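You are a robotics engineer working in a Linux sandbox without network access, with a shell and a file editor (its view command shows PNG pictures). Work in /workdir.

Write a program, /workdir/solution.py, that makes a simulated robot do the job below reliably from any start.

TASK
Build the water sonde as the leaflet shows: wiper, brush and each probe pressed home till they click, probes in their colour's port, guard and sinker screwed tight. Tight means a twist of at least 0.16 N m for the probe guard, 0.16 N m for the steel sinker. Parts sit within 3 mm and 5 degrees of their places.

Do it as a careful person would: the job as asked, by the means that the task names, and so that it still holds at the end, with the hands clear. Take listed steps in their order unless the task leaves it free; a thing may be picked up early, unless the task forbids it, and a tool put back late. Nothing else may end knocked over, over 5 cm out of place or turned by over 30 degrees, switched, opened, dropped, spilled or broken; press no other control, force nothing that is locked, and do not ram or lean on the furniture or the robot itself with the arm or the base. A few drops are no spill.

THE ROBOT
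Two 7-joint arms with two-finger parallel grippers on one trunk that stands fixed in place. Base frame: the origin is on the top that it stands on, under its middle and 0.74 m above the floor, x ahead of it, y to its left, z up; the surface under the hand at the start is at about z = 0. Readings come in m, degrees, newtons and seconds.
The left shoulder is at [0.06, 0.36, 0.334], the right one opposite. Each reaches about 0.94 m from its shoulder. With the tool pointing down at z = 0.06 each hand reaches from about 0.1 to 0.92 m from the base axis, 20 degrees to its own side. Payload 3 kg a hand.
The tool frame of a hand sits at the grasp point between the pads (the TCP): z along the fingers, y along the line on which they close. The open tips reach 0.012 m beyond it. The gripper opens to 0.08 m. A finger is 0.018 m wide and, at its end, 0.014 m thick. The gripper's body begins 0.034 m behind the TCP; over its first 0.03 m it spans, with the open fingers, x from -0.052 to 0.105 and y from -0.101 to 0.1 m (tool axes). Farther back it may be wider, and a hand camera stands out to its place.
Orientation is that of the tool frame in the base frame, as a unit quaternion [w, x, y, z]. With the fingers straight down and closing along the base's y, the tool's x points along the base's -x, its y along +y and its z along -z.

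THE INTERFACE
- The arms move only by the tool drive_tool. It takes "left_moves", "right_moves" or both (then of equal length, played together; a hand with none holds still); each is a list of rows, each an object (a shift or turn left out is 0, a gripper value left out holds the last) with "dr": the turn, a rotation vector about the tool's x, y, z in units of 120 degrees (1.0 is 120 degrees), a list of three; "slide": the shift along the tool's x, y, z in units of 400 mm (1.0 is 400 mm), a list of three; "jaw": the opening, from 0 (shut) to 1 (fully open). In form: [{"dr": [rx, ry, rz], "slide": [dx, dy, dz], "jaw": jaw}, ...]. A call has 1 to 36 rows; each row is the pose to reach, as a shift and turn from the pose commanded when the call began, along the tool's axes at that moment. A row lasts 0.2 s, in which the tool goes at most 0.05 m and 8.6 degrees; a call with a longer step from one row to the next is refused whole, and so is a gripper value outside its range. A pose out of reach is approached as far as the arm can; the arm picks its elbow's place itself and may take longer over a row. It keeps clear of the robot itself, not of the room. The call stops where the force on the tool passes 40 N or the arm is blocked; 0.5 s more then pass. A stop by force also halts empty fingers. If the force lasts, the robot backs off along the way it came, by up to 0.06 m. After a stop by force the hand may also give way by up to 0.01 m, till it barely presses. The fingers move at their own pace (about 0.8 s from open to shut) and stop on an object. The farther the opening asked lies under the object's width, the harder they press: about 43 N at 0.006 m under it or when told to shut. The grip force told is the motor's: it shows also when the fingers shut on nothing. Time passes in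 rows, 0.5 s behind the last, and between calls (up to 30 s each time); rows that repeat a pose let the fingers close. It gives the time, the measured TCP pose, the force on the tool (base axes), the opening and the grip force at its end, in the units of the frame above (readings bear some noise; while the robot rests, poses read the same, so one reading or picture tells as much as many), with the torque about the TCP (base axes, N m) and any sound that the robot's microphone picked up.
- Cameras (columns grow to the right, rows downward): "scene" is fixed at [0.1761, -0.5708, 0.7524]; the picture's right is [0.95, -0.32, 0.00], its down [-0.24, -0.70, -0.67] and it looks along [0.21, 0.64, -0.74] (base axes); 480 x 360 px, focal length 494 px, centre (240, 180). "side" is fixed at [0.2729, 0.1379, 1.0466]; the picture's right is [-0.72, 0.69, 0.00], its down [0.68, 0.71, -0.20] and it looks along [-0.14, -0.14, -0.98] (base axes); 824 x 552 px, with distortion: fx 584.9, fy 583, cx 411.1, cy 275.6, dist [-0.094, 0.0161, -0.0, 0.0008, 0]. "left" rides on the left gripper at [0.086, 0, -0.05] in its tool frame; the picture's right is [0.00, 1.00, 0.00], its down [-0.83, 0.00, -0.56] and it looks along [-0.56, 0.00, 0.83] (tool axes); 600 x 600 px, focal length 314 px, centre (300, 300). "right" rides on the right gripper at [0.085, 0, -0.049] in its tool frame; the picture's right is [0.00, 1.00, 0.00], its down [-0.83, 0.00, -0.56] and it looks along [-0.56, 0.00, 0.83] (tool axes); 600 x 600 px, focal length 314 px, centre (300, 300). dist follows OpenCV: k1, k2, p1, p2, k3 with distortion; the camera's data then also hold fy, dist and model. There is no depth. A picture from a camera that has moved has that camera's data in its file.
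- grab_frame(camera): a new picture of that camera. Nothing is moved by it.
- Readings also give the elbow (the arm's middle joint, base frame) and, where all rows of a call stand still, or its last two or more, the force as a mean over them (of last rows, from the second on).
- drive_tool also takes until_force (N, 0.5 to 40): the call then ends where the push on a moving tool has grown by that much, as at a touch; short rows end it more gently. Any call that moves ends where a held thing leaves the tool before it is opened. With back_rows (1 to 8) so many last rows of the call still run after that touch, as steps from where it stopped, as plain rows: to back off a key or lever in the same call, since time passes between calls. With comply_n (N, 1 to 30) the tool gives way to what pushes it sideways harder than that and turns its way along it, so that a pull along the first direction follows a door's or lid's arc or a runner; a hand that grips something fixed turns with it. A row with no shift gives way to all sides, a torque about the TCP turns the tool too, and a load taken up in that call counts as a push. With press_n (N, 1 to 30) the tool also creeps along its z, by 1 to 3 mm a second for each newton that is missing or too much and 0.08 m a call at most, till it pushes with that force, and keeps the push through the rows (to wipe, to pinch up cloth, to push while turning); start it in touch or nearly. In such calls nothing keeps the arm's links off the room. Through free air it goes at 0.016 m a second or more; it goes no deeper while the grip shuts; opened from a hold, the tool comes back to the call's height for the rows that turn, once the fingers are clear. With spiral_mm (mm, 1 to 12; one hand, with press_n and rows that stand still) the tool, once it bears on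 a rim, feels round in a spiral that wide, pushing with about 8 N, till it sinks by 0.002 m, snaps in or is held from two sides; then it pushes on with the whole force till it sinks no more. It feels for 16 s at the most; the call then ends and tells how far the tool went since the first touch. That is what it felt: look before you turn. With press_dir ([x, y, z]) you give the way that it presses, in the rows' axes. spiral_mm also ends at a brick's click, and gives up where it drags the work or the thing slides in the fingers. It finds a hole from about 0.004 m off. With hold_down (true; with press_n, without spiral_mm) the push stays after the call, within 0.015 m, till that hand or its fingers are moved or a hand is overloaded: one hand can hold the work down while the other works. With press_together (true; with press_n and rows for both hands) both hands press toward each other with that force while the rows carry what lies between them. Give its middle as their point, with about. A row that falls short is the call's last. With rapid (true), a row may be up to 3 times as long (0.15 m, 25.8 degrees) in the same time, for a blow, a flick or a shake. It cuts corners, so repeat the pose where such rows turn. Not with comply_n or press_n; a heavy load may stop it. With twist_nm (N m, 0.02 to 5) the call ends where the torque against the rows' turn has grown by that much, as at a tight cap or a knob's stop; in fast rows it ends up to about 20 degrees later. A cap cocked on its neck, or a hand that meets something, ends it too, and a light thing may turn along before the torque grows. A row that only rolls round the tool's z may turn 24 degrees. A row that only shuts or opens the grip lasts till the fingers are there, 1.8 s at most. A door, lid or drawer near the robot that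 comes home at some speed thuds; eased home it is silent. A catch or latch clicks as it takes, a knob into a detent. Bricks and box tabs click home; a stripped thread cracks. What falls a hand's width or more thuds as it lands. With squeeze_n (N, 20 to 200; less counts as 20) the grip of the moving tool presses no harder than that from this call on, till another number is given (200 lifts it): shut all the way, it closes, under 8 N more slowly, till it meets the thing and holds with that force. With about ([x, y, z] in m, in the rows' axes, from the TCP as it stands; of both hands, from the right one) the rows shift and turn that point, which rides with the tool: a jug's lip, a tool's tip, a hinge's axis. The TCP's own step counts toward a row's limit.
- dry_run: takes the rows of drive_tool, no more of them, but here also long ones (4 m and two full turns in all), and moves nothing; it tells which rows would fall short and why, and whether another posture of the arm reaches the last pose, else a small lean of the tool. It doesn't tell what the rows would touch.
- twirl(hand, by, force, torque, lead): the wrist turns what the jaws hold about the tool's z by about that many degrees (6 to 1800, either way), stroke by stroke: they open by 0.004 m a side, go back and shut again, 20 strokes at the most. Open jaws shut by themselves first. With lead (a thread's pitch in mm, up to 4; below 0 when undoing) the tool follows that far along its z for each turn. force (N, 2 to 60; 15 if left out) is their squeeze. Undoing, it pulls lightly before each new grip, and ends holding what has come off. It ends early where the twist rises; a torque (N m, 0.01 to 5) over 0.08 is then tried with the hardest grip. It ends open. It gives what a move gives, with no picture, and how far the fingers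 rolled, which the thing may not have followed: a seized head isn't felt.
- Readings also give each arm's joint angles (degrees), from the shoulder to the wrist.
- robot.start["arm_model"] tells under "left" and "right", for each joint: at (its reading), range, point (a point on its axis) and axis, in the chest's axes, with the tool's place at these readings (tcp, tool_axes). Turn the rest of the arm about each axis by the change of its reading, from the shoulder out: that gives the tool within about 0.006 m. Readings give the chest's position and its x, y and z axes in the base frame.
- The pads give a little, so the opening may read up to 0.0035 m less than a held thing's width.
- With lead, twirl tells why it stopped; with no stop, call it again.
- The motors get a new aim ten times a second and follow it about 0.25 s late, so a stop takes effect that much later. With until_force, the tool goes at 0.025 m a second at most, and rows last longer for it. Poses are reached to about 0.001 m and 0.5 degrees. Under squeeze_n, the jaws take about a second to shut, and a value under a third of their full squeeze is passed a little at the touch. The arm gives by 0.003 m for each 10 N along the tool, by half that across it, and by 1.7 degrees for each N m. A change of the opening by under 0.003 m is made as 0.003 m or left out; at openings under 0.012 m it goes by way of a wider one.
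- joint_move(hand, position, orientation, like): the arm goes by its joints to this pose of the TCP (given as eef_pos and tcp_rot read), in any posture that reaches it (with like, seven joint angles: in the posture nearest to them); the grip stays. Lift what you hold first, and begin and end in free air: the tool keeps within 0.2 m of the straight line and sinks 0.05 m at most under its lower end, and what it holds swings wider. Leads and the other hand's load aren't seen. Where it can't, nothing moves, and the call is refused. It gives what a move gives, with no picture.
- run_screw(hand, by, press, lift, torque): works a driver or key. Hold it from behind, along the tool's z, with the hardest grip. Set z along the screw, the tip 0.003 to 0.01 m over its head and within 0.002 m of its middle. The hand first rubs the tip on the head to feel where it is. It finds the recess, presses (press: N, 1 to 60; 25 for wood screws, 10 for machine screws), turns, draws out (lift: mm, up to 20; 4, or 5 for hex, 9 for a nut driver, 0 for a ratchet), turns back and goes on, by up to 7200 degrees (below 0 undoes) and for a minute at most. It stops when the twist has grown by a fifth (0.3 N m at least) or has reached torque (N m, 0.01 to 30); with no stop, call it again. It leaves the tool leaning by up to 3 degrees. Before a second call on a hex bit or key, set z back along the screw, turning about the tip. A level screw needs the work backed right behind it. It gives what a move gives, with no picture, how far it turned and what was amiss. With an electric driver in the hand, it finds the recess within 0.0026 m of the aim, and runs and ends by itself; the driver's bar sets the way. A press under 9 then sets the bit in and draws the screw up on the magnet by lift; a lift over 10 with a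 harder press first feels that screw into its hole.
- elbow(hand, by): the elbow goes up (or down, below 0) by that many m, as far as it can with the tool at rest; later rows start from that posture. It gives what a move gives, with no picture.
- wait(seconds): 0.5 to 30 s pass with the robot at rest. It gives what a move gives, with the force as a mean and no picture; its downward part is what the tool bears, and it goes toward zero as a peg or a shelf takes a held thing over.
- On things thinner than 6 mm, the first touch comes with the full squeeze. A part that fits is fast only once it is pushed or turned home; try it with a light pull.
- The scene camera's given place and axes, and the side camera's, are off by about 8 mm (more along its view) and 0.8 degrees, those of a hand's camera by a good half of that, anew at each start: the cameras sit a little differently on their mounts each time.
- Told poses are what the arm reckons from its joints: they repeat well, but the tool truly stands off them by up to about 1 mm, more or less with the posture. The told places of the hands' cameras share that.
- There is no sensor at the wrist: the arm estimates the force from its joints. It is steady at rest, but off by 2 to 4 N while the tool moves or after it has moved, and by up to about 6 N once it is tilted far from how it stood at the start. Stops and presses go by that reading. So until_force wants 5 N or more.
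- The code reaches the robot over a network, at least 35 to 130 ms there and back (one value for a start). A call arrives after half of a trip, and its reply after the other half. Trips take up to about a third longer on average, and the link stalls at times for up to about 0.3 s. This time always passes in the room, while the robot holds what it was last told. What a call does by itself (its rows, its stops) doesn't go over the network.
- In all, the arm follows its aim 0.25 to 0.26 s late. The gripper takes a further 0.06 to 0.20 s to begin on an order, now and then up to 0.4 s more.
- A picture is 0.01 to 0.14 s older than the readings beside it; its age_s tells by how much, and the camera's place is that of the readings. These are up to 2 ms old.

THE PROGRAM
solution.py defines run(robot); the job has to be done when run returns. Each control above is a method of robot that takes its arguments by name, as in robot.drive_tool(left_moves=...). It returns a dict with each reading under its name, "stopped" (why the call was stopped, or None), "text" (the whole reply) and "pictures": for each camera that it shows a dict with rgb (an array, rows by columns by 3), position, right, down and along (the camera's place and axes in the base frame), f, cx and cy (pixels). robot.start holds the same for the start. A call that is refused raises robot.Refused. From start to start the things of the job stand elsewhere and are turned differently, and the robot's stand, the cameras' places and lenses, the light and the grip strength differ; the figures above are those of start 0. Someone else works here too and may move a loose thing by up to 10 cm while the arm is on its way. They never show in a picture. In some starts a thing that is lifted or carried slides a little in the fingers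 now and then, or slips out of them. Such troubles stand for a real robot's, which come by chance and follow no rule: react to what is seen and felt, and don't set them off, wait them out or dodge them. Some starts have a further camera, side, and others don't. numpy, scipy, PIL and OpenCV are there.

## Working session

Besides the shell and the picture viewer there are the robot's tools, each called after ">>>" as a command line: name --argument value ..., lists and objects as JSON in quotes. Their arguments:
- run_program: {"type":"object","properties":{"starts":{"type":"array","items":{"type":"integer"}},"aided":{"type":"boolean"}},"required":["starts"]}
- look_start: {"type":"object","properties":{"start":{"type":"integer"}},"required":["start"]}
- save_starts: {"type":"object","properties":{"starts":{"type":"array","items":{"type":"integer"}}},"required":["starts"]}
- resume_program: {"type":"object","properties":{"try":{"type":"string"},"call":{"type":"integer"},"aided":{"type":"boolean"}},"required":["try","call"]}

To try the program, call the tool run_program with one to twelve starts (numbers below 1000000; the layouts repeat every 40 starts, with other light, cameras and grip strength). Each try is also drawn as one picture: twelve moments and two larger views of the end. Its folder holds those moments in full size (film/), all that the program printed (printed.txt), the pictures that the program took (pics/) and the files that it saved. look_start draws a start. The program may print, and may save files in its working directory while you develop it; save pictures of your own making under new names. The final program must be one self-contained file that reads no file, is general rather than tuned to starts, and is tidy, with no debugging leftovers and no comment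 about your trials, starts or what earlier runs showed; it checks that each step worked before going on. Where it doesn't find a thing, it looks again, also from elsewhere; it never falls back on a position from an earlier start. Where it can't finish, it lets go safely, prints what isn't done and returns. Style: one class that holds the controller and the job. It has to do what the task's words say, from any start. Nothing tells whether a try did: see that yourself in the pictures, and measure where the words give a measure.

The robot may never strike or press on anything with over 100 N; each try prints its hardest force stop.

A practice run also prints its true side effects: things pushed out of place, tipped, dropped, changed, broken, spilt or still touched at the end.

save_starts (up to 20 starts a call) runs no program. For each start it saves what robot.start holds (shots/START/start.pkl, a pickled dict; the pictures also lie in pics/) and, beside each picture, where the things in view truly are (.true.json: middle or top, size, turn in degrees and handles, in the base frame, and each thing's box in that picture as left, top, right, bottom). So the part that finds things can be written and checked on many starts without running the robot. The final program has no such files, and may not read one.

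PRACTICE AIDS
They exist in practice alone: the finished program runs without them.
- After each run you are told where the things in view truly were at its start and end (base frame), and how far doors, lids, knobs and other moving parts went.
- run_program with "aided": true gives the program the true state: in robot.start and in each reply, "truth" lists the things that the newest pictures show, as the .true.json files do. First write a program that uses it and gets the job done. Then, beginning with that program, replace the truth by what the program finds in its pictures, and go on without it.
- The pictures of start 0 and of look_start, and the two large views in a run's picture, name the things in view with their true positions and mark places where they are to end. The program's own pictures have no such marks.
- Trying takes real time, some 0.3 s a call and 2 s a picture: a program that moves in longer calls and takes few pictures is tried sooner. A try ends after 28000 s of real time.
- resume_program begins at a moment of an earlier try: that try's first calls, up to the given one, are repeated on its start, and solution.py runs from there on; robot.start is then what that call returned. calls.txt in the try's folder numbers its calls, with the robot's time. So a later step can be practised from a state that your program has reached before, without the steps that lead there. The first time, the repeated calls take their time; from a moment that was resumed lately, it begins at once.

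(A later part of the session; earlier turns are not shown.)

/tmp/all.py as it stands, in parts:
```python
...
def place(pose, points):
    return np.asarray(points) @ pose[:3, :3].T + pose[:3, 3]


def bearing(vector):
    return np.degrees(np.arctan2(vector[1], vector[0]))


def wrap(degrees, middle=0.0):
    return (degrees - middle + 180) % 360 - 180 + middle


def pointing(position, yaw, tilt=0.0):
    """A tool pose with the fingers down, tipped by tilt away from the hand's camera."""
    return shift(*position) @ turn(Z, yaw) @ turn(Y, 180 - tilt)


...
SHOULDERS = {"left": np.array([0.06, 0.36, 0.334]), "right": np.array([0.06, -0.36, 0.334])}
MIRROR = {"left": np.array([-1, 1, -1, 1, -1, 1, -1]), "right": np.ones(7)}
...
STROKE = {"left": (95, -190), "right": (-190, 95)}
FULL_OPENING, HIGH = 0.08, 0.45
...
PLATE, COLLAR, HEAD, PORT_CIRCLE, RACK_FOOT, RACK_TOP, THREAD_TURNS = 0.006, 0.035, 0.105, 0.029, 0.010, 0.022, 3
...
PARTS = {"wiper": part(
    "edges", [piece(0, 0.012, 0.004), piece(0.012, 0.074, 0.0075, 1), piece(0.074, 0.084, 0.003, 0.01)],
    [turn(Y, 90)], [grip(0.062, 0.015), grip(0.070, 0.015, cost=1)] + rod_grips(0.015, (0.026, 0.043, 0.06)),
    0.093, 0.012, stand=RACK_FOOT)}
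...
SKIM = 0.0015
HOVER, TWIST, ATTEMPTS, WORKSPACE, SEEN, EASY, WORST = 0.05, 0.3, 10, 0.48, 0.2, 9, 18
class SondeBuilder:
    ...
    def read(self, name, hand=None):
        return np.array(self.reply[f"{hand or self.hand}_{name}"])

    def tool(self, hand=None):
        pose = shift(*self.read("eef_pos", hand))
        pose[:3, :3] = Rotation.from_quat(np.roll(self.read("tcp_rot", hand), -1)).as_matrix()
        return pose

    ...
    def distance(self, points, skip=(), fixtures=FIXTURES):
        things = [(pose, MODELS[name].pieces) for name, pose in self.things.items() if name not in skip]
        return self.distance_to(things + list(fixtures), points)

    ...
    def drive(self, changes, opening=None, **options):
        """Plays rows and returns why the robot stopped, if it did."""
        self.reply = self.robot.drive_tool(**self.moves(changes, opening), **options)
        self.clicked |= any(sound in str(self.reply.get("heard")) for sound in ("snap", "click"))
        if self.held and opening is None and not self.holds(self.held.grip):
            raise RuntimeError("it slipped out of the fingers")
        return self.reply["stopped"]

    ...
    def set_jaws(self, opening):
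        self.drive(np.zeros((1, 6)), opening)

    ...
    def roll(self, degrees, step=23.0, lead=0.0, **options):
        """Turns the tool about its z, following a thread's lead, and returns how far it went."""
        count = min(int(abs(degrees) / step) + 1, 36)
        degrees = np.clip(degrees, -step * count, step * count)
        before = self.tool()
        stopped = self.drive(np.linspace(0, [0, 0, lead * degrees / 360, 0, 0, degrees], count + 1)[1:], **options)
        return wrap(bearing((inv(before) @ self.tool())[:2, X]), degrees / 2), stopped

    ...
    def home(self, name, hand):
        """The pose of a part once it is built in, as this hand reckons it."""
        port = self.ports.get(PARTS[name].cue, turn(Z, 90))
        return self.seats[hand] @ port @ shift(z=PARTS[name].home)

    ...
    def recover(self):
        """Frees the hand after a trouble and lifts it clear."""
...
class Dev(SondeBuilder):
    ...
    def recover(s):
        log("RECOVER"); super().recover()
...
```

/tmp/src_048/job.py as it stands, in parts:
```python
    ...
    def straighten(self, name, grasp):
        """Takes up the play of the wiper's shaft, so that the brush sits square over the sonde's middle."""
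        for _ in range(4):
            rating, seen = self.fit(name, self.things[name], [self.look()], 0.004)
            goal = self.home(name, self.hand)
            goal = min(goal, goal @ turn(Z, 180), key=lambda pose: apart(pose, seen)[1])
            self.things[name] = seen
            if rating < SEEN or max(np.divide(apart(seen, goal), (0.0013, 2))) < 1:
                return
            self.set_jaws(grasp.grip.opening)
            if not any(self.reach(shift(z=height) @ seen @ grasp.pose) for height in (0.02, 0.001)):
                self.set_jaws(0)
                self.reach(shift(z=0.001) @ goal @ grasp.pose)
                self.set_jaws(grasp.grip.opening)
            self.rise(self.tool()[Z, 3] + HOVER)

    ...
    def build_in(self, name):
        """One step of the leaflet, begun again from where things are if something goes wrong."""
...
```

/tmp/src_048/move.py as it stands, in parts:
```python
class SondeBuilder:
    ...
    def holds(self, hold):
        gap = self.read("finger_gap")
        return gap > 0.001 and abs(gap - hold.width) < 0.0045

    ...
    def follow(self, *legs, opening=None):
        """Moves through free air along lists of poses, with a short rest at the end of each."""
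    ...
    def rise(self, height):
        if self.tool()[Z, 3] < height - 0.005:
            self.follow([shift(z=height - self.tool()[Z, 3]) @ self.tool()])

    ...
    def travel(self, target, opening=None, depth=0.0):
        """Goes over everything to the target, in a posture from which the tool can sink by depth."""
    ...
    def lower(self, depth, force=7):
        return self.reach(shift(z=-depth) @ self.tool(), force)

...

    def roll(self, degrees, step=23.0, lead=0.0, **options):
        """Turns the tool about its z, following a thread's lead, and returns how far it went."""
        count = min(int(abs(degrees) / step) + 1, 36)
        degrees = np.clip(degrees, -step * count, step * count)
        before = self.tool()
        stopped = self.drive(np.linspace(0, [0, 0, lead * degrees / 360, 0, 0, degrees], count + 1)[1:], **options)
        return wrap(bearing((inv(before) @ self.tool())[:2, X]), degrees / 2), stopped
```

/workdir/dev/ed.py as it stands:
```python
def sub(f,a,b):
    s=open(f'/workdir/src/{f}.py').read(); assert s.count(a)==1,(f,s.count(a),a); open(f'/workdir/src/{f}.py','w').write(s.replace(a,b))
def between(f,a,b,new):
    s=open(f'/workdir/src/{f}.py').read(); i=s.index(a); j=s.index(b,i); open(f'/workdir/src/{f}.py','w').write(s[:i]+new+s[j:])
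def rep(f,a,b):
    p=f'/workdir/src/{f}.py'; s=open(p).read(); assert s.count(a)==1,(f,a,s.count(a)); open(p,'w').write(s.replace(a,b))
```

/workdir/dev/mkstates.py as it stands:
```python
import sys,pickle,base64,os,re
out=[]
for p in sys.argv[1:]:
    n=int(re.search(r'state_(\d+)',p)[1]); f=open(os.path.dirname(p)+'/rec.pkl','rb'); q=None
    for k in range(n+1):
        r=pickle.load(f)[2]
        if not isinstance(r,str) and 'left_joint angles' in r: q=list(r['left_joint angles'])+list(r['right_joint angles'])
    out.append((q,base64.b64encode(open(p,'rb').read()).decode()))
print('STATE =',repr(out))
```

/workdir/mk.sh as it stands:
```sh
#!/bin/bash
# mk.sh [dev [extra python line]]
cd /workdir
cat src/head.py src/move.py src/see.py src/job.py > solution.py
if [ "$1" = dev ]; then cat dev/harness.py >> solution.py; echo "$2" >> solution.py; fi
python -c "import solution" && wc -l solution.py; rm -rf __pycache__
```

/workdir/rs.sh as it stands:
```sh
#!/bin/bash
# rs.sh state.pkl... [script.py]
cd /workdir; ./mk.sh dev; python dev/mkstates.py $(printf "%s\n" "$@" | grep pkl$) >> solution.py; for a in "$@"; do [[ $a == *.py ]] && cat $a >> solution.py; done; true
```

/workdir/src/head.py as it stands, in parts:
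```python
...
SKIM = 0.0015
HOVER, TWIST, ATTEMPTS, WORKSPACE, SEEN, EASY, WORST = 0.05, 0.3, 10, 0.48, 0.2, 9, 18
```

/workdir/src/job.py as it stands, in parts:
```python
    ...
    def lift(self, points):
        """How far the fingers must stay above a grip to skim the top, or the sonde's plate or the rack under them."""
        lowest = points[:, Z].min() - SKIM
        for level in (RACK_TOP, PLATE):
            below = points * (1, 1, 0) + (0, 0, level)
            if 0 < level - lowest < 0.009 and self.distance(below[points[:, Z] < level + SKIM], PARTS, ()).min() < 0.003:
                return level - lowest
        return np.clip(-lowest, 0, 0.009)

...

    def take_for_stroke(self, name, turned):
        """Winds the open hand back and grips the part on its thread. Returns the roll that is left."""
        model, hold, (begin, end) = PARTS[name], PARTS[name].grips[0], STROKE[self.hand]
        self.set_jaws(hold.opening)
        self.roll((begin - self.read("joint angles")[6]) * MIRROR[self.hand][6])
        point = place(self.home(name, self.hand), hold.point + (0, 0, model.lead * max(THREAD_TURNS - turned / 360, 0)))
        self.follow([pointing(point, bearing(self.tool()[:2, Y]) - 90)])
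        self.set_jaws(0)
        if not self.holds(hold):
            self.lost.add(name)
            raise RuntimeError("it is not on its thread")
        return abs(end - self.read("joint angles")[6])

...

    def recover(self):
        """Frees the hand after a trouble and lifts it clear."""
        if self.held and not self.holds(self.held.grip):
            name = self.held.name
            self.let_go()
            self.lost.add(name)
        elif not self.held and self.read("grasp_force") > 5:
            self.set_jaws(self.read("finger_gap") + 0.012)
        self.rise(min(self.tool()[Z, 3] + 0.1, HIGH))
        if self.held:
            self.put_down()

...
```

```bash
cd /workdir; cat > /tmp/s5.py <<'EOF'
def SCRIPT(b):
    b.hand='left'; b.held=None
    def st(tag):
        t=b.robot.truth.get('steel sinker'); print(tag,'tool',round(bearing(b.tool()[:2,X]),1),'Tz',b.read('wrist_torque')[2],'part',t and t['yaw'],b.reply.get('heard') or '',(b.reply['stopped'] or '')[:30])
    b.set_jaws(0); st('grip')
    for i in range(26):
        b.drive([[0,0,0,0,0,2]]*3); st(i)
    b.set_jaws(0.058); st('open')
EOF
./rs.sh runs/048_start272/state_263.pkl /tmp/s5.py
```

```text
1586 solution.py
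```

>>> resume_program --try "048_start272" --call 312 --aided true

```text
start 272: the program ran to its end; ended at 584 s after 28 calls; force stops 0; side effects: none; picture: runs/049_start272/film.png
truly, at the start (base frame, m): wiper motor middle [0.203, 0.107, 0.052], turned -87.0 degrees; acidity probe middle [0.25, 0.16, 0.047], turned -87.0 degrees; conductivity probe middle [0.197, 0.207, 0.047], turned -87.0 degrees; oxygen probe middle [0.253, 0.11, 0.047], turned -87.0 degrees; turbidity probe middle [0.2, 0.157, 0.047], turned -87.0 degrees; nitrate probe middle [0.247, 0.21, 0.047], turned -87.0 degrees; wiper brush middle [0.345, 0.248, 0.008], turned -163.0 degrees; probe guard middle [0.406, 0.013, 0.043], turned 7.0 degrees; steel sinker middle [0.358, -0.231, 0.011], turned -78.0 degrees; leaflet middle [0.589, -0.092, 0.133], turned -93.0 degrees; bleed knob middle [0.39, 0.46, 0.01], turned -90.0 degrees; vacuum gauge middle [0.4, 0.55, 0.017], turned -90.0 degrees; extraction cartridge middle [0.295, 0.441, 0.047], turned -90.0 degrees; extraction cartridge middle [0.295, 0.487, 0.047], turned -90.0 degrees; extraction cartridge middle [0.295, 0.533, 0.047], turned -90.0 degrees; extraction cartridge middle [0.295, 0.579, 0.047], turned -90.0 degrees
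truly, at the end (base frame, m): wiper motor middle [0.29, 0.0, 0.135], turned 113.0 degrees; acidity probe middle [0.261, 0.0, 0.13], turned 166.0 degrees; conductivity probe middle [0.281, -0.028, 0.13], turned -150.0 degrees; oxygen probe middle [0.313, -0.017, 0.13], turned 167.0 degrees; turbidity probe middle [0.313, 0.017, 0.13], turned 129.0 degrees; nitrate probe middle [0.281, 0.028, 0.13], turned 22.0 degrees; wiper brush middle [0.29, 0.0, 0.176], turned 90.0 degrees; probe guard middle [0.29, 0.0, 0.161], turned 50.0 degrees; steel sinker middle [0.29, 0.0, 0.225], turned -98.0 degrees; probe block middle [0.225, 0.159, 0.011], turned -87.0 degrees; leaflet middle [0.589, -0.092, 0.133], turned -93.0 degrees
grip tool -158.0 Tz 0.07 part -86.0  
0 tool -159.6 Tz 0.34 part -88.0  
1 tool -161.5 Tz 0.24 part -90.0  
2 tool -163.4 Tz 0.17 part -92.0  
3 tool -165.6 Tz 0.2 part -94.0  
4 tool -167.4 Tz 0.25 part -96.0  
5 tool -169.4 Tz 0.28 part -98.0  
6 tool -171.5 Tz 0.18 part -98.0  
7 tool -173.9 Tz 0.16 part -98.0  
8 tool -175.8 Tz 0.1 part -98.0  
9 tool -176.9 Tz 0.61 part -98.0  
10 tool -178.9 Tz 0.63 part -98.0  
11 tool 179.4 Tz 0.81 part -98.0  
12 tool 177.0 Tz 0.51 part -98.0  
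13 tool 175.0 Tz 0.51 part -98.0  
14 tool 173.1 Tz 0.46 part -98.0  
15 tool 170.9 Tz 0.57 part -98.0  
16 tool 168.7 Tz 0.35 part -98.0  
17 tool 166.4 Tz 0.13 part -98.0  
18 tool 164.3 Tz 0.01 part -98.0  
19 tool 162.2 Tz 0.22 part -98.0  
20 tool 161.1 Tz 0.71 part -98.0  
21 tool 159.2 Tz 0.79 part -98.0  
22 tool 157.4 Tz 0.75 part -98.0  
23 tool 155.2 Tz 0.62 part -98.0  
24 tool 152.6 Tz 0.58 part -98.0  
25 tool 150.6 Tz 0.49 part -98.0  
open tool 150.0 Tz 0.06 part -98.0  
time 583.7
```

```bash
cd /workdir; cat > /tmp/s5.py <<'EOF'
def SCRIPT(b):
    b.hand='left'; b.held=None; name='steel sinker' if b.read('finger_gap')>0.052 else 'probe guard'; wide=float(b.read('finger_gap'))
    def sweep():
        out=[]
        for i in range(44):
            b.drive([[0,0,0,0,0,2]]); out.append((b.read('joint angles')[6],b.read('wrist_torque')[2],b.robot.truth[name]['yaw']))
            if b.reply.get('heard'): print(i,b.reply['heard'])
        return np.array(out)
    b.roll(-4); b.roll(4); A=sweep()
    b.roll(-88+40); b.set_jaws(0); b.roll(-44,8); b.roll(4); B=sweep()
    b.set_jaws(wide)
    for a,c in zip(A,B): print(f"q {a[0]:.1f} free {a[1]:.2f} | q {c[0]:.1f} held {c[1]:.2f} diff {c[1]-np.interp(-c[0],-A[:,0],A[:,1]):.2f} part {c[2]:.0f}")
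EOF
./rs.sh runs/048_start272/state_263.pkl /tmp/s5.py; grep -n "twist_nm\|===== sinker" -A1 runs/048_start272/log.txt | sed 's/p\[.*F\[/F[/; s/stopped in.*/STOP/' | cut -c1-120 | sed -n 10,22p
```

```text
1586 solution.py
245:  #255 t452.1 l 8 {'twist_nm': 0.3} F[-3 -3 -0] Tz0.06 g0.0313 q[40 -10 18 149 5 40 -82]
246:  #256 t458.9 l 26 {'twist_nm': 0.3} F[-1 -0 1] Tz-0.28 g0.0311 q[48 -10 10 149 3 40 -170] STOP
247-  #257 t460.0 l 1  F[-1 0 0] Tz-0.10 g0.0472 q[48 -10 10 149 3 40 -169]
--
251:  #261 t465.9 l 36 {'twist_nm': 0.3} F[1 -0 0] Tz-0.08 g0.0311 q[20 -12 38 149 11 41 87] STOP
252-  #262 t466.8 l 1  F[1 -0 0] Tz-0.06 g0.0472 q[20 -12 38 149 11 41 88]
--
254:===== sinker after call 263
255-  #265 t472.5 l 17  F[1 -1 0] Tz0.03 g0.0799 q[36 20 41 97 -13 71 16]
--
279:  #290 t507.3 l 13 {'twist_nm': 0.3} F[-4 -1 1] Tz0.01 g0.0414 q[51 -12 6 148 2 44 -181]
280-  #291 t508.7 l 1  F[0 -1 0] Tz-0.04 g0.0583 q[51 -12 6 148 2 44 -181]
--
```

>>> resume_program --try "048_start272" --call 312 --aided true

```text
start 272: the program ran to its end; ended at 627 s after 95 calls; force stops 0; side effects: none; picture: runs/050_start272/film.png
truly, at the start (base frame, m): wiper motor middle [0.203, 0.107, 0.052], turned -87.0 degrees; acidity probe middle [0.25, 0.16, 0.047], turned -87.0 degrees; conductivity probe middle [0.197, 0.207, 0.047], turned -87.0 degrees; oxygen probe middle [0.253, 0.11, 0.047], turned -87.0 degrees; turbidity probe middle [0.2, 0.157, 0.047], turned -87.0 degrees; nitrate probe middle [0.247, 0.21, 0.047], turned -87.0 degrees; wiper brush middle [0.345, 0.248, 0.008], turned -163.0 degrees; probe guard middle [0.406, 0.013, 0.043], turned 7.0 degrees; steel sinker middle [0.358, -0.231, 0.011], turned -78.0 degrees; leaflet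 middle [0.589, -0.092, 0.133], turned -93.0 degrees; bleed knob middle [0.39, 0.46, 0.01], turned -90.0 degrees; vacuum gauge middle [0.4, 0.55, 0.017], turned -90.0 degrees; extraction cartridge middle [0.295, 0.441, 0.047], turned -90.0 degrees; extraction cartridge middle [0.295, 0.487, 0.047], turned -90.0 degrees; extraction cartridge middle [0.295, 0.533, 0.047], turned -90.0 degrees; extraction cartridge middle [0.295, 0.579, 0.047], turned -90.0 degrees
truly, at the end (base frame, m): wiper motor middle [0.29, 0.0, 0.135], turned 113.0 degrees; acidity probe middle [0.261, 0.0, 0.13], turned 166.0 degrees; conductivity probe middle [0.281, -0.028, 0.13], turned -150.0 degrees; oxygen probe middle [0.313, -0.017, 0.13], turned 167.0 degrees; turbidity probe middle [0.313, 0.017, 0.13], turned 129.0 degrees; probe guard middle [0.29, 0.0, 0.161], turned 50.0 degrees; steel sinker middle [0.29, 0.0, 0.225], turned -98.0 degrees; probe block middle [0.225, 0.159, 0.011], turned -87.0 degrees; leaflet middle [0.589, -0.092, 0.133], turned -93.0 degrees
q 68.7 free 0.14 | q 68.8 held -0.01 diff -0.15 part -48
q 66.9 free 0.15 | q 67.1 held -0.06 diff -0.21 part -50
q 64.9 free 0.03 | q 64.9 held 0.05 diff 0.02 part -53
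q 63.1 free 0.09 | q 62.8 held -0.04 diff -0.11 part -55
q 60.9 free -0.03 | q 61.3 held 0.00 diff 0.01 part -56
q 59.1 free 0.02 | q 59.2 held 0.11 diff 0.09 part -59
q 57.1 free -0.03 | q 57.1 held 0.15 diff 0.18 part -61
q 55.3 free -0.10 | q 55.4 held 0.06 diff 0.16 part -63
q 53.2 free 0.11 | q 53.6 held 0.03 diff -0.04 part -64
q 51.6 free -0.07 | q 51.7 held 0.17 diff 0.23 part -66
q 49.8 free 0.11 | q 49.6 held 0.12 diff 0.02 part -68
q 47.6 free 0.00 | q 47.8 held 0.13 diff 0.12 part -70
q 45.9 free 0.03 | q 45.8 held 0.12 diff 0.09 part -72
q 43.7 free 0.05 | q 43.9 held 0.03 diff -0.02 part -75
q 41.9 free -0.06 | q 42.1 held -0.03 diff 0.02 part -76
q 40.2 free -0.01 | q 40.4 held 0.08 diff 0.10 part -78
q 37.9 free 0.19 | q 38.2 held 0.17 diff 0.01 part -80
q 36.1 free 0.00 | q 36.5 held 0.25 diff 0.21 part -82
q 34.2 free -0.16 | q 34.4 held 0.29 diff 0.43 part -84
q 32.3 free -0.05 | q 32.9 held 0.33 diff 0.41 part -86
q 30.2 free -0.14 | q 31.0 held 0.32 diff 0.43 part -88
q 28.5 free -0.08 | q 28.7 held 0.28 diff 0.37 part -90
q 26.3 free 0.07 | q 27.0 held 0.38 diff 0.36 part -92
q 24.5 free 0.18 | q 25.1 held 0.43 diff 0.29 part -94
q 22.6 free 0.00 | q 23.3 held 0.45 diff 0.38 part -96
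q 20.8 free 0.01 | q 21.4 held 0.45 diff 0.44 part -98
q 18.8 free -0.20 | q 19.5 held 0.54 diff 0.67 part -98
q 17.0 free 0.12 | q 17.4 held 0.48 diff 0.43 part -98
q 14.9 free 0.03 | q 15.3 held 0.23 diff 0.18 part -98
q 12.9 free 0.13 | q 13.1 held 0.12 diff -0.00 part -98
q 11.0 free 0.08 | q 11.1 held 0.25 diff 0.17 part -98
q 9.1 free 0.05 | q 9.8 held 0.61 diff 0.55 part -98
q 7.3 free 0.05 | q 8.5 held 0.83 diff 0.78 part -98
q 5.3 free 0.11 | q 6.5 held 0.56 diff 0.49 part -98
q 3.4 free 0.21 | q 4.7 held 0.66 diff 0.52 part -98
q 1.2 free 0.00 | q 2.4 held 0.62 diff 0.51 part -98
q -0.6 free 0.05 | q 0.5 held 0.36 diff 0.34 part -98
q -2.5 free 0.09 | q -2.0 held 0.62 diff 0.54 part -98
q -4.3 free 0.06 | q -4.1 held 0.36 diff 0.30 part -98
q -6.1 free -0.04 | q -6.0 held 0.44 diff 0.47 part -98
q -8.3 free 0.00 | q -8.0 held 0.01 diff 0.02 part -98
q -10.0 free 0.05 | q -10.0 held 0.18 diff 0.13 part -98
q -11.8 free 0.13 | q -11.4 held 0.40 diff 0.29 part -98
q -14.1 free 0.07 | q -13.2 held 0.80 diff 0.71 part -98
time 627.1
```

>>> resume_program --try "048_start272" --call 262 --aided true

```text
start 272: the program ran to its end; ended at 544 s after 95 calls; force stops 0; side effects: none; picture: runs/051_start272/film.png
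truly, at the start (base frame, m): wiper motor middle [0.203, 0.107, 0.052], turned -87.0 degrees; acidity probe middle [0.25, 0.16, 0.047], turned -87.0 degrees; conductivity probe middle [0.197, 0.207, 0.047], turned -87.0 degrees; oxygen probe middle [0.253, 0.11, 0.047], turned -87.0 degrees; turbidity probe middle [0.2, 0.157, 0.047], turned -87.0 degrees; nitrate probe middle [0.247, 0.21, 0.047], turned -87.0 degrees; wiper brush middle [0.345, 0.248, 0.008], turned -163.0 degrees; probe guard middle [0.406, 0.013, 0.043], turned 7.0 degrees; steel sinker middle [0.358, -0.231, 0.011], turned -78.0 degrees; leaflet middle [0.589, -0.092, 0.133], turned -93.0 degrees; bleed knob middle [0.39, 0.46, 0.01], turned -90.0 degrees; vacuum gauge middle [0.4, 0.55, 0.017], turned -90.0 degrees; extraction cartridge middle [0.295, 0.441, 0.047], turned -90.0 degrees; extraction cartridge middle [0.295, 0.487, 0.047], turned -90.0 degrees; extraction cartridge middle [0.295, 0.533, 0.047], turned -90.0 degrees; extraction cartridge middle [0.295, 0.579, 0.047], turned -90.0 degrees
truly, at the end (base frame, m): wiper motor middle [0.29, 0.0, 0.135], turned 113.0 degrees; acidity probe middle [0.261, 0.0, 0.13], turned 166.0 degrees; conductivity probe middle [0.281, -0.028, 0.13], turned -150.0 degrees; oxygen probe middle [0.313, -0.017, 0.13], turned 167.0 degrees; turbidity probe middle [0.313, 0.017, 0.13], turned 129.0 degrees; nitrate probe middle [0.281, 0.028, 0.13], turned 22.0 degrees; wiper brush middle [0.29, 0.0, 0.176], turned 90.0 degrees; probe guard middle [0.29, 0.0, 0.161], turned 50.0 degrees; steel sinker middle [0.358, -0.231, 0.011], turned -78.0 degrees; probe block middle [0.225, 0.159, 0.011], turned -87.0 degrees; leaflet middle [0.589, -0.092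, 0.133], turned -93.0 degrees
q 85.7 free -0.02 | q 85.7 held -0.08 diff -0.06 part 89
q 83.5 free 0.02 | q 83.7 held -0.07 diff -0.09 part 87
q 81.7 free 0.01 | q 82.0 held 0.10 diff 0.09 part 86
q 79.8 free -0.05 | q 79.8 held 0.17 diff 0.22 part 83
q 78.0 free -0.05 | q 78.0 held 0.18 diff 0.23 part 82
q 76.2 free -0.06 | q 76.2 held 0.19 diff 0.25 part 80
q 73.9 free -0.15 | q 74.0 held -0.09 diff 0.06 part 77
q 72.1 free -0.01 | q 72.3 held 0.02 diff 0.05 part 76
q 70.3 free 0.03 | q 70.5 held -0.06 diff -0.09 part 74
q 68.0 free -0.03 | q 68.5 held 0.11 diff 0.13 part 72
q 66.3 free -0.17 | q 66.6 held 0.09 diff 0.24 part 70
q 64.2 free 0.06 | q 64.7 held 0.00 diff -0.01 part 68
q 62.6 free 0.02 | q 62.8 held 0.04 diff 0.02 part 66
q 60.4 free 0.07 | q 61.0 held 0.09 diff 0.03 part 64
q 58.6 free 0.04 | q 58.9 held 0.31 diff 0.27 part 62
q 56.5 free 0.00 | q 57.1 held 0.43 diff 0.42 part 61
q 54.8 free -0.05 | q 55.2 held 0.39 diff 0.43 part 59
q 53.0 free 0.02 | q 53.3 held 0.36 diff 0.35 part 57
q 50.9 free 0.06 | q 51.2 held 0.39 diff 0.34 part 55
q 48.9 free 0.06 | q 49.3 held 0.27 diff 0.21 part 53
q 46.9 free 0.03 | q 47.6 held 0.39 diff 0.35 part 52
q 45.1 free 0.05 | q 45.6 held 0.38 diff 0.34 part 50
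q 43.2 free 0.15 | q 44.0 held 0.46 diff 0.35 part 50
q 41.1 free 0.08 | q 42.3 held 0.59 diff 0.47 part 50
q 39.2 free 0.10 | q 40.4 held 0.87 diff 0.78 part 50
q 37.5 free 0.08 | q 38.5 held 0.54 diff 0.45 part 50
q 35.3 free 0.09 | q 36.5 held 0.68 diff 0.60 part 50
q 33.4 free -0.01 | q 34.3 held 0.48 diff 0.44 part 50
q 31.5 free 0.07 | q 32.5 held 0.56 diff 0.53 part 50
q 29.7 free 0.00 | q 30.4 held 0.42 diff 0.39 part 50
q 27.7 free -0.01 | q 28.4 held 0.50 diff 0.51 part 50
q 25.9 free 0.06 | q 25.9 held 0.29 diff 0.23 part 50
q 23.7 free 0.12 | q 24.2 held 0.51 diff 0.40 part 50
q 21.8 free -0.06 | q 22.6 held 0.54 diff 0.52 part 50
q 19.6 free 0.06 | q 21.0 held 0.63 diff 0.65 part 50
q 17.8 free 0.10 | q 19.0 held 0.88 diff 0.81 part 50
q 15.8 free 0.06 | q 17.2 held 0.57 diff 0.48 part 50
q 14.0 free 0.14 | q 15.3 held 0.63 diff 0.55 part 50
q 12.1 free 0.22 | q 13.0 held 0.52 diff 0.34 part 50
q 10.2 free -0.10 | q 11.2 held 0.44 diff 0.37 part 50
q 8.1 free -0.02 | q 9.0 held 0.47 diff 0.52 part 50
q 6.1 free 0.10 | q 6.9 held 0.35 diff 0.30 part 50
q 4.1 free 0.04 | q 4.8 held 0.26 diff 0.20 part 50
q 2.3 free 0.09 | q 2.6 held 0.41 diff 0.33 part 50
time 544.0
```

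```bash
cd /workdir; cat > /tmp/e1.py <<'EOF'
from ed import *
between('job','    def take_for_stroke(self','    def recover(self','''    def wind_back(self, opening):
        self.set_jaws(opening)
        self.roll((STROKE[self.hand][0] - self.read("joint angles")[6]) * MIRROR[self.hand][6])

    def take_for_stroke(self, name, turned):
        """Winds the open hand back and grips the part on its thread. Returns the roll that is left."""
        model, hold = PARTS[name], PARTS[name].grips[0]
        self.wind_back(hold.opening)
        point = place(self.home(name, self.hand), hold.point + (0, 0, model.lead * max(THREAD_TURNS - turned / 360, 0)))
        self.follow([pointing(point, bearing(self.tool()[:2, Y]) - 90)])
        self.set_jaws(0)
        if not self.holds(hold):
            self.lost.add(name)
            raise RuntimeError("it is not on its thread")
        return abs(STROKE[self.hand][1] - self.read("joint angles")[6])

    def twist(self):
        """Turns on by the proof angle in small steps, and returns the mean of the twists read on the way."""
        readings = []
        for _ in range(10):
            self.roll(PROOF_ANGLE / 10)
            readings.append(self.read("wrist_torque")[Z])
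        return np.mean(readings)

    def screw_tight(self, name):
        """Turns the part down its thread until the twist, over what the open hand reads, is above the one asked for.
        The pads slip before the thread can come to harm."""
        model, hold = PARTS[name], PARTS[name].grips[0]
        point = place(self.home(name, self.hand), hold.point + (0, 0, THREAD_TURNS * model.lead))
        if self.tool()[Z, Z] > -0.999 or norm(self.tool()[:3, 3] - point) > 0.01:
            self.rise(self.tool()[Z, 3] + HOVER)
            self.travel(pointing(point + (0, 0, HOVER), bearing(point - SHOULDERS[self.hand])), FULL_OPENING, HOVER)
            self.lower(HOVER, 8)
        self.wind_back(hold.opening)
        idle, turned, left = self.twist(), 0.0, 0.0
        for _ in range(20):
            if left < PROOF_ANGLE:
                left = self.take_for_stroke(name, turned)
            free = min(left, 360 * THREAD_TURNS - turned)
            went, stopped = self.roll(free, model.lead) if free > 10 else (0, True)
            if stopped and left - went >= PROOF_ANGLE:
                went += PROOF_ANGLE
                if self.twist() - idle > 1.4 * TIGHT:
                    return self.set_jaws(hold.opening)
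            turned, left = turned + went, left - went
        raise RuntimeError("it does not get tight")

''')
between('move','    def roll(self','        return wrap(bearing((inv(before)','''    def roll(self, degrees, lead=0.0):
        """Turns the tool about its z. Along a thread it follows the lead and ends where the twist rises.
        Returns how far it went and whether it was stopped."""
        rows = np.linspace(0, [0, 0, lead * degrees / 360, 0, 0, degrees], int(abs(degrees) / 23) + 2)[1:]
        before = self.tool()
        stopped = self.drive(rows, twist_nm=2.5 * TIGHT) if lead else self.drive(rows)
''')
rep('head','''HOVER, TWIST, ATTEMPTS, WORKSPACE, SEEN, EASY, WORST = 0.05, 0.3, 10, 0.48, 0.2, 9, 18''','''TIGHT, PROOF_ANGLE = 0.16, 40
HOVER, ATTEMPTS, WORKSPACE, SEEN, EASY, WORST = 0.05, 10, 0.48, 0.2, 9, 18''')
EOF
/tmp/py /tmp/e1.py; tail -9 src/move.py; grep -n "roll(" src/*.py; cat dev/tl.py | head -12; /tmp/py tl.py 048_start270 brush 150 300 | cut -c1-150
```

```text
        self.drive(np.zeros((rows, 6)), press_n=force, press_dir=(way / norm(way)).tolist(), **options)

    def roll(self, degrees, lead=0.0):
        """Turns the tool about its z. Along a thread it follows the lead and ends where the twist rises.
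        Returns how far it went and whether it was stopped."""
        rows = np.linspace(0, [0, 0, lead * degrees / 360, 0, 0, degrees], int(abs(degrees) / 23) + 2)[1:]
        before = self.tool()
        stopped = self.drive(rows, twist_nm=2.5 * TIGHT) if lead else self.drive(rows)
        return wrap(bearing((inv(before) @ self.tool())[:2, X]), degrees / 2), stopped
src/head.py:94:    edges = np.linspace(outline, np.roll(outline, 1, axis=0), 4, endpoint=False).reshape(-1, 2)
src/job.py:226:                for angle in range(self.cage_roll(pose, views), 360, 60)
src/job.py:550:        self.roll((STROKE[self.hand][0] - self.read("joint angles")[6]) * MIRROR[self.hand][6])
src/job.py:568:            self.roll(PROOF_ANGLE / 10)
src/job.py:587:            went, stopped = self.roll(free, model.lead) if free > 10 else (0, True)
src/move.py:23:        pose[:3, :3] = Rotation.from_quat(np.roll(self.read("tcp_rot", hand), -1)).as_matrix()
src/move.py:182:        rotation = np.roll(Rotation.from_matrix(tool[:3, :3]).as_quat(), 1)
src/move.py:256:    def roll(self, degrees, lead=0.0):
src/see.py:94:        tangent = np.roll(points, -1, axis=0) - np.roll(points, 1, axis=0)
src/see.py:321:    def cage_roll(self, pose, views):
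from fake import *
# timeline of true places: tl.py run name,name [from]
rec=records(sys.argv[1]); names=sys.argv[2].split(','); last={}
for n,(name,kw,r) in enumerate(rec):
    if isinstance(r,str) or n<int((sys.argv[3:] or [0])[0]) or n>int((sys.argv[4:] or [9999])[0]): continue
    for t in r.get('truth') or []:
        for k in names:
            if TRUE.get(k,k)==t['name'] and (k not in last or norm(np.subtract(last[k],t['centre']))>0.0015): last[k]=t['centre']; print(f"#{n} {k} {t['centre']} tilt {t['tilt']} yaw {t['yaw']}")
#150 brush [0.302, -0.155, 0.008] tilt 0 yaw 18.0
#170 brush [0.303, -0.155, 0.058] tilt 0 yaw 18.0
#171 brush [0.324, -0.134, 0.442] tilt 0 yaw 18.0
#172 brush [0.292, 0.0, 0.442] tilt 0 yaw -90.0
#174 brush [0.292, -0.001, 0.21] tilt 0 yaw -91.0
#176 brush [0.292, -0.001, 0.192] tilt 0 yaw -90.0
#177 brush [0.293, -0.001, 0.185] tilt 0 yaw -90.0
#179 brush [0.292, -0.001, 0.194] tilt 0 yaw -90.0
#180 brush [0.293, 0.002, 0.197] tilt 0 yaw -90.0
#181 brush [0.294, 0.002, 0.185] tilt 0 yaw -90.0
#182 brush [0.294, 0.002, 0.193] tilt 0 yaw -90.0
#183 brush [0.292, 0.0, 0.189] tilt 0 yaw -90.0
#184 brush [0.292, 0.0, 0.184] tilt 1 yaw -90.0
#185 brush [0.292, 0.0, 0.177] tilt 1 yaw -90.0
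```

```bash
cd /workdir; for r in runs/048_start*; do echo -n "${r: -3} "; sed -n '/===== brush/,/===== guard/p' $r/log.txt | tac | sed '/snap\|click/q' | tac | grep "hover brush\|note brush" | sed 's/hover brush #[0-9]*//; s/note brush//; s/yaw//; s/tilt/t/' | tr '\n' '|' | cut -c1-260; echo; done; grep -h calib runs/048_start270/log.txt | cut -c1-150
```

```text
260  [ 0.29   -0.0999  0.1681] err[-0.0 -0.9 -0.1]  -90.1 true 90.0 t 1| r0.91 d [-0.4  1.   0. ] err[-0.4 0.1 -0.3]  -90.1 true 90.0 t 1|

261  [ 0.2911 -0.0006  0.1669] err[1.1 -0.6 -1.3]  90.1 true 90.0 t 0| r0.91 d [-0.1 -0.2  0. ] err[1.0 -0.8 -0.3]  90.4 true 90.0 t 0|

262  [ 0.2914 -0.0009  0.1672] err[0.4 -0.9 -1.1]  -89.9 true -90.0 t 1| r0.92 d [1.3 0.  0. ] err[1.7 -0.8 -0.3]  -89.9 true -90.0 t 1| r0.92 d [-1.5 -0.1  0. ] err[1.1 -0.9 -0.3]  -89.6 true -90.0 t 0|

263  [ 0.2401 -0.0508  0.1681] err[0.2 -0.8 -0.1]  90.2 true 90.0 t 0| r0.88 d [-1.2 -1.1  0. ] err[0.0 -1.9 -0.3]  90.3 true 90.0 t 1|

265  [ 0.2898 -0.1006  0.1689] err[-0.3 1.4 0.6]  -89.9 true -89.0 t 1| r0.89 d [ 0.4 -2.7  0. ] err[0.1 -1.3 -0.3]  -88.3 true -89.0 t 1| r0.90 d [-0.2  2.3  0. ] err[-0.0 -1.0 -0.3]  -89.3 true -90.0 t 0|

266  [ 0.2922 -0.0002  0.1674] err[2.1 -0.2 -0.9]  -89.5 true -90.0 t 0| r0.85 d [-1.   0.6  0. ] err[1.1 0.4 -0.3]  -90.3 true -90.0 t 0| r0.87 d [-1.2  0.6  0. ] err[0.9 -0.0 -0.3]  -91.7 true -90.0 t 1|

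267  [ 0.2895 -0.0005  0.1667] err[-0.5 -0.4 -1.5]  -89.8 true 90.0 t 0| r0.89 d [-0.3  1.   0. ] err[-0.8 0.6 -0.3]  -90.0 true 90.0 t 0|

268  [0.2903 0.0007 0.1676] err[0.3 -0.3 -0.6]  90.0 true 90.0 t 1| r0.91 d [-0.  -0.1  0. ] err[0.3 0.6 -0.3]  89.9 true 90.0 t 0|

270  [ 0.2909 -0.0002  0.1675] err[-1.2 0.7 -0.8]  -89.8 true -90.0 t 2| r0.89 d [ 1.1 -0.8  0. ] err[-0.1 -0.1 -0.3]  -90.3 true -90.0 t 1|

271  [0.2901 0.0006 0.1684] err[-1.9 0.5 0.1]  -89.6 true 90.0 t 1| r0.92 d [ 1.7 -0.6  0. ] err[-0.2 -0.0 -0.3]  -88.5 true 90.0 t 1| r0.92 d [-0.3 -0.4  0. ] err[0.5 0.6 -0.3]  -90.8 true 89.0 t 1|

272  [0.2887 0.0003 0.1644] err[-0.4 0.3 -3.9]  -90.1 true 90.0 t 0| r0.91 d [ 0.5 -0.4  0. ] err[-0.9 -0.1 -0.3]  -90.3 true 90.0 t 0|

274  [0.2906 0.0003 0.1676] err[0.6 1.4 -0.7]  -90.6 true 90.0 t 1| r0.91 d [ 0.9 -3.4  0. ] err[1.5 -2.0 -0.3]  -90.2 true 90.0 t 1| r0.91 d [0.2 3.5 0. ] err[1.7 -0.5 -0.3]  -90.9 true 89.0 t 1|

calib left [-1.4  1.6  0.1] [ 0.22 -0.04 -0.19] sonde [0.2887 0.0002] -0.08 {'red': -108, 'yellow': -36, 'green': 36, 'blue': 180, 'purple': 108}
calib right [-2.3  1.2 -4.2] [ 0.52 -0.88  0.11] sonde [ 0.2911 -0.0003] -0.03 {'red': -108, 'yellow': -36, 'green': 36, 'blue': 180, 'purple': 108}
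```

```bash
cd /workdir; sed -i 's/(0.0013, 2))) < 1/(0.001, 2))) < 1/' src/job.py; cat > /tmp/s6.py <<'EOF'
def SCRIPT(b):
    old=Dev.twist
    def tw(s):
        t=old(s); print('twist',round(t,2),'gap',s.read('finger_gap'),[s.robot.truth[n]['yaw'] for n in ('probe guard','steel sinker')]); return t
    Dev.twist=tw
    for n in ('guard','sinker'): b.build_in(n)
EOF
./rs.sh runs/048_start272/state_183.pkl /tmp/s6.py; awk 'length>120{print FILENAME": "FNR": "length}' src/*.py
```

```text
1601 solution.py
src/job.py: 234: 121
```

>>> resume_program --try "048_start272" --call 183 --aided true

```text
start 272: the program ran to its end; ended at 577 s after 170 calls; force stops 0; side effects: none; picture: runs/052_start272/film.png
truly, at the start (base frame, m): wiper motor middle [0.203, 0.107, 0.052], turned -87.0 degrees; acidity probe middle [0.25, 0.16, 0.047], turned -87.0 degrees; conductivity probe middle [0.197, 0.207, 0.047], turned -87.0 degrees; oxygen probe middle [0.253, 0.11, 0.047], turned -87.0 degrees; turbidity probe middle [0.2, 0.157, 0.047], turned -87.0 degrees; nitrate probe middle [0.247, 0.21, 0.047], turned -87.0 degrees; wiper brush middle [0.345, 0.248, 0.008], turned -163.0 degrees; probe guard middle [0.406, 0.013, 0.043], turned 7.0 degrees; steel sinker middle [0.358, -0.231, 0.011], turned -78.0 degrees; leaflet middle [0.589, -0.092, 0.133], turned -93.0 degrees; bleed knob middle [0.39, 0.46, 0.01], turned -90.0 degrees; vacuum gauge middle [0.4, 0.55, 0.017], turned -90.0 degrees; extraction cartridge middle [0.295, 0.441, 0.047], turned -90.0 degrees; extraction cartridge middle [0.295, 0.487, 0.047], turned -90.0 degrees; extraction cartridge middle [0.295, 0.533, 0.047], turned -90.0 degrees; extraction cartridge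 middle [0.295, 0.579, 0.047], turned -90.0 degrees
truly, at the end (base frame, m): wiper motor middle [0.29, 0.0, 0.135], turned 113.0 degrees; acidity probe middle [0.261, 0.0, 0.13], turned 166.0 degrees; conductivity probe middle [0.281, -0.028, 0.13], turned -150.0 degrees; oxygen probe middle [0.313, -0.017, 0.13], turned 167.0 degrees; turbidity probe middle [0.313, 0.017, 0.13], turned 129.0 degrees; nitrate probe middle [0.281, 0.028, 0.13], turned 22.0 degrees; wiper brush middle [0.29, 0.0, 0.176], turned 90.0 degrees; probe guard middle [0.29, 0.0, 0.161], turned 51.0 degrees; steel sinker middle [0.29, 0.0, 0.225], turned -30.0 degrees; probe block middle [0.225, 0.159, 0.011], turned -87.0 degrees; leaflet middle [0.589, -0.092, 0.133], turned -93.0 degrees
twist -0.02 gap 0.047 [67.0, -78.0]
twist 0.4 gap 0.0313 [51.0, -78.0]
twist 0.01 gap 0.0574 [51.0, -15.0]
twist 0.42 gap 0.0416 [51.0, -30.0]
time 577.0
```

```bash
cd /workdir; cat > /tmp/e1.py <<'EOF'
from ed import *
rep('job','''            below = points * (1, 1, 0) + (0, 0, level)
            if 0 < level - lowest < 0.009 and self.distance(below[points[:, Z] < level + SKIM], PARTS, ()).min() < 0.003:''','''            below = points[points[:, Z] < level + SKIM] * (1, 1, 0) + (0, 0, level)
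            if 0 < level - lowest < 0.009 and self.distance(below, PARTS, ()).min() < 0.003:''')
EOF
/tmp/py /tmp/e1.py; awk 'length>120{print FILENAME": "FNR": "length}' src/*.py; grep -n "dry\|REFUSED\|RECOVER\|plan guard" runs/048_start263/log.txt | cut -c1-200 | tail -12; ./mk.sh dev
```

```text
324:plan guard 0 None 0.0s
325:plan guard 3 right tilt 80 w 0.0315 skew 0 cost 11.8 0.9s
328:  #306 dry right hand would fall short: row 26 (row 26: the arm would meet the robot's body; short by 0.094 m and 0.0 degrees; another posture of the arm reaches the last pose)
329:  #307 dry right hand would fall short: row 26 (row 26: the arm would meet the robot's body; short by 0.094 m and 0.0 degrees; another posture of the arm reaches the last pose)
330:RECOVER
338:plan guard 0 None 0.0s
339:plan guard 3 right tilt 55 w 0.0125 skew 0 cost 12.9 1.7s
340:plan guard 9 left tilt -80 w 0.0125 skew 0 cost 8.6 1.0s
353:  #330 joint_move REFUSED it found no way there; nothing moved
368:plan guard 0 None 0.0s
369:plan guard 3 left tilt 35 w 0.0315 skew 0 cost 5.3 0.8s
391:plan guard 0 left tilt 0 w 0.0315 skew 0 cost 1.1 0.8s
1601 solution.py
```

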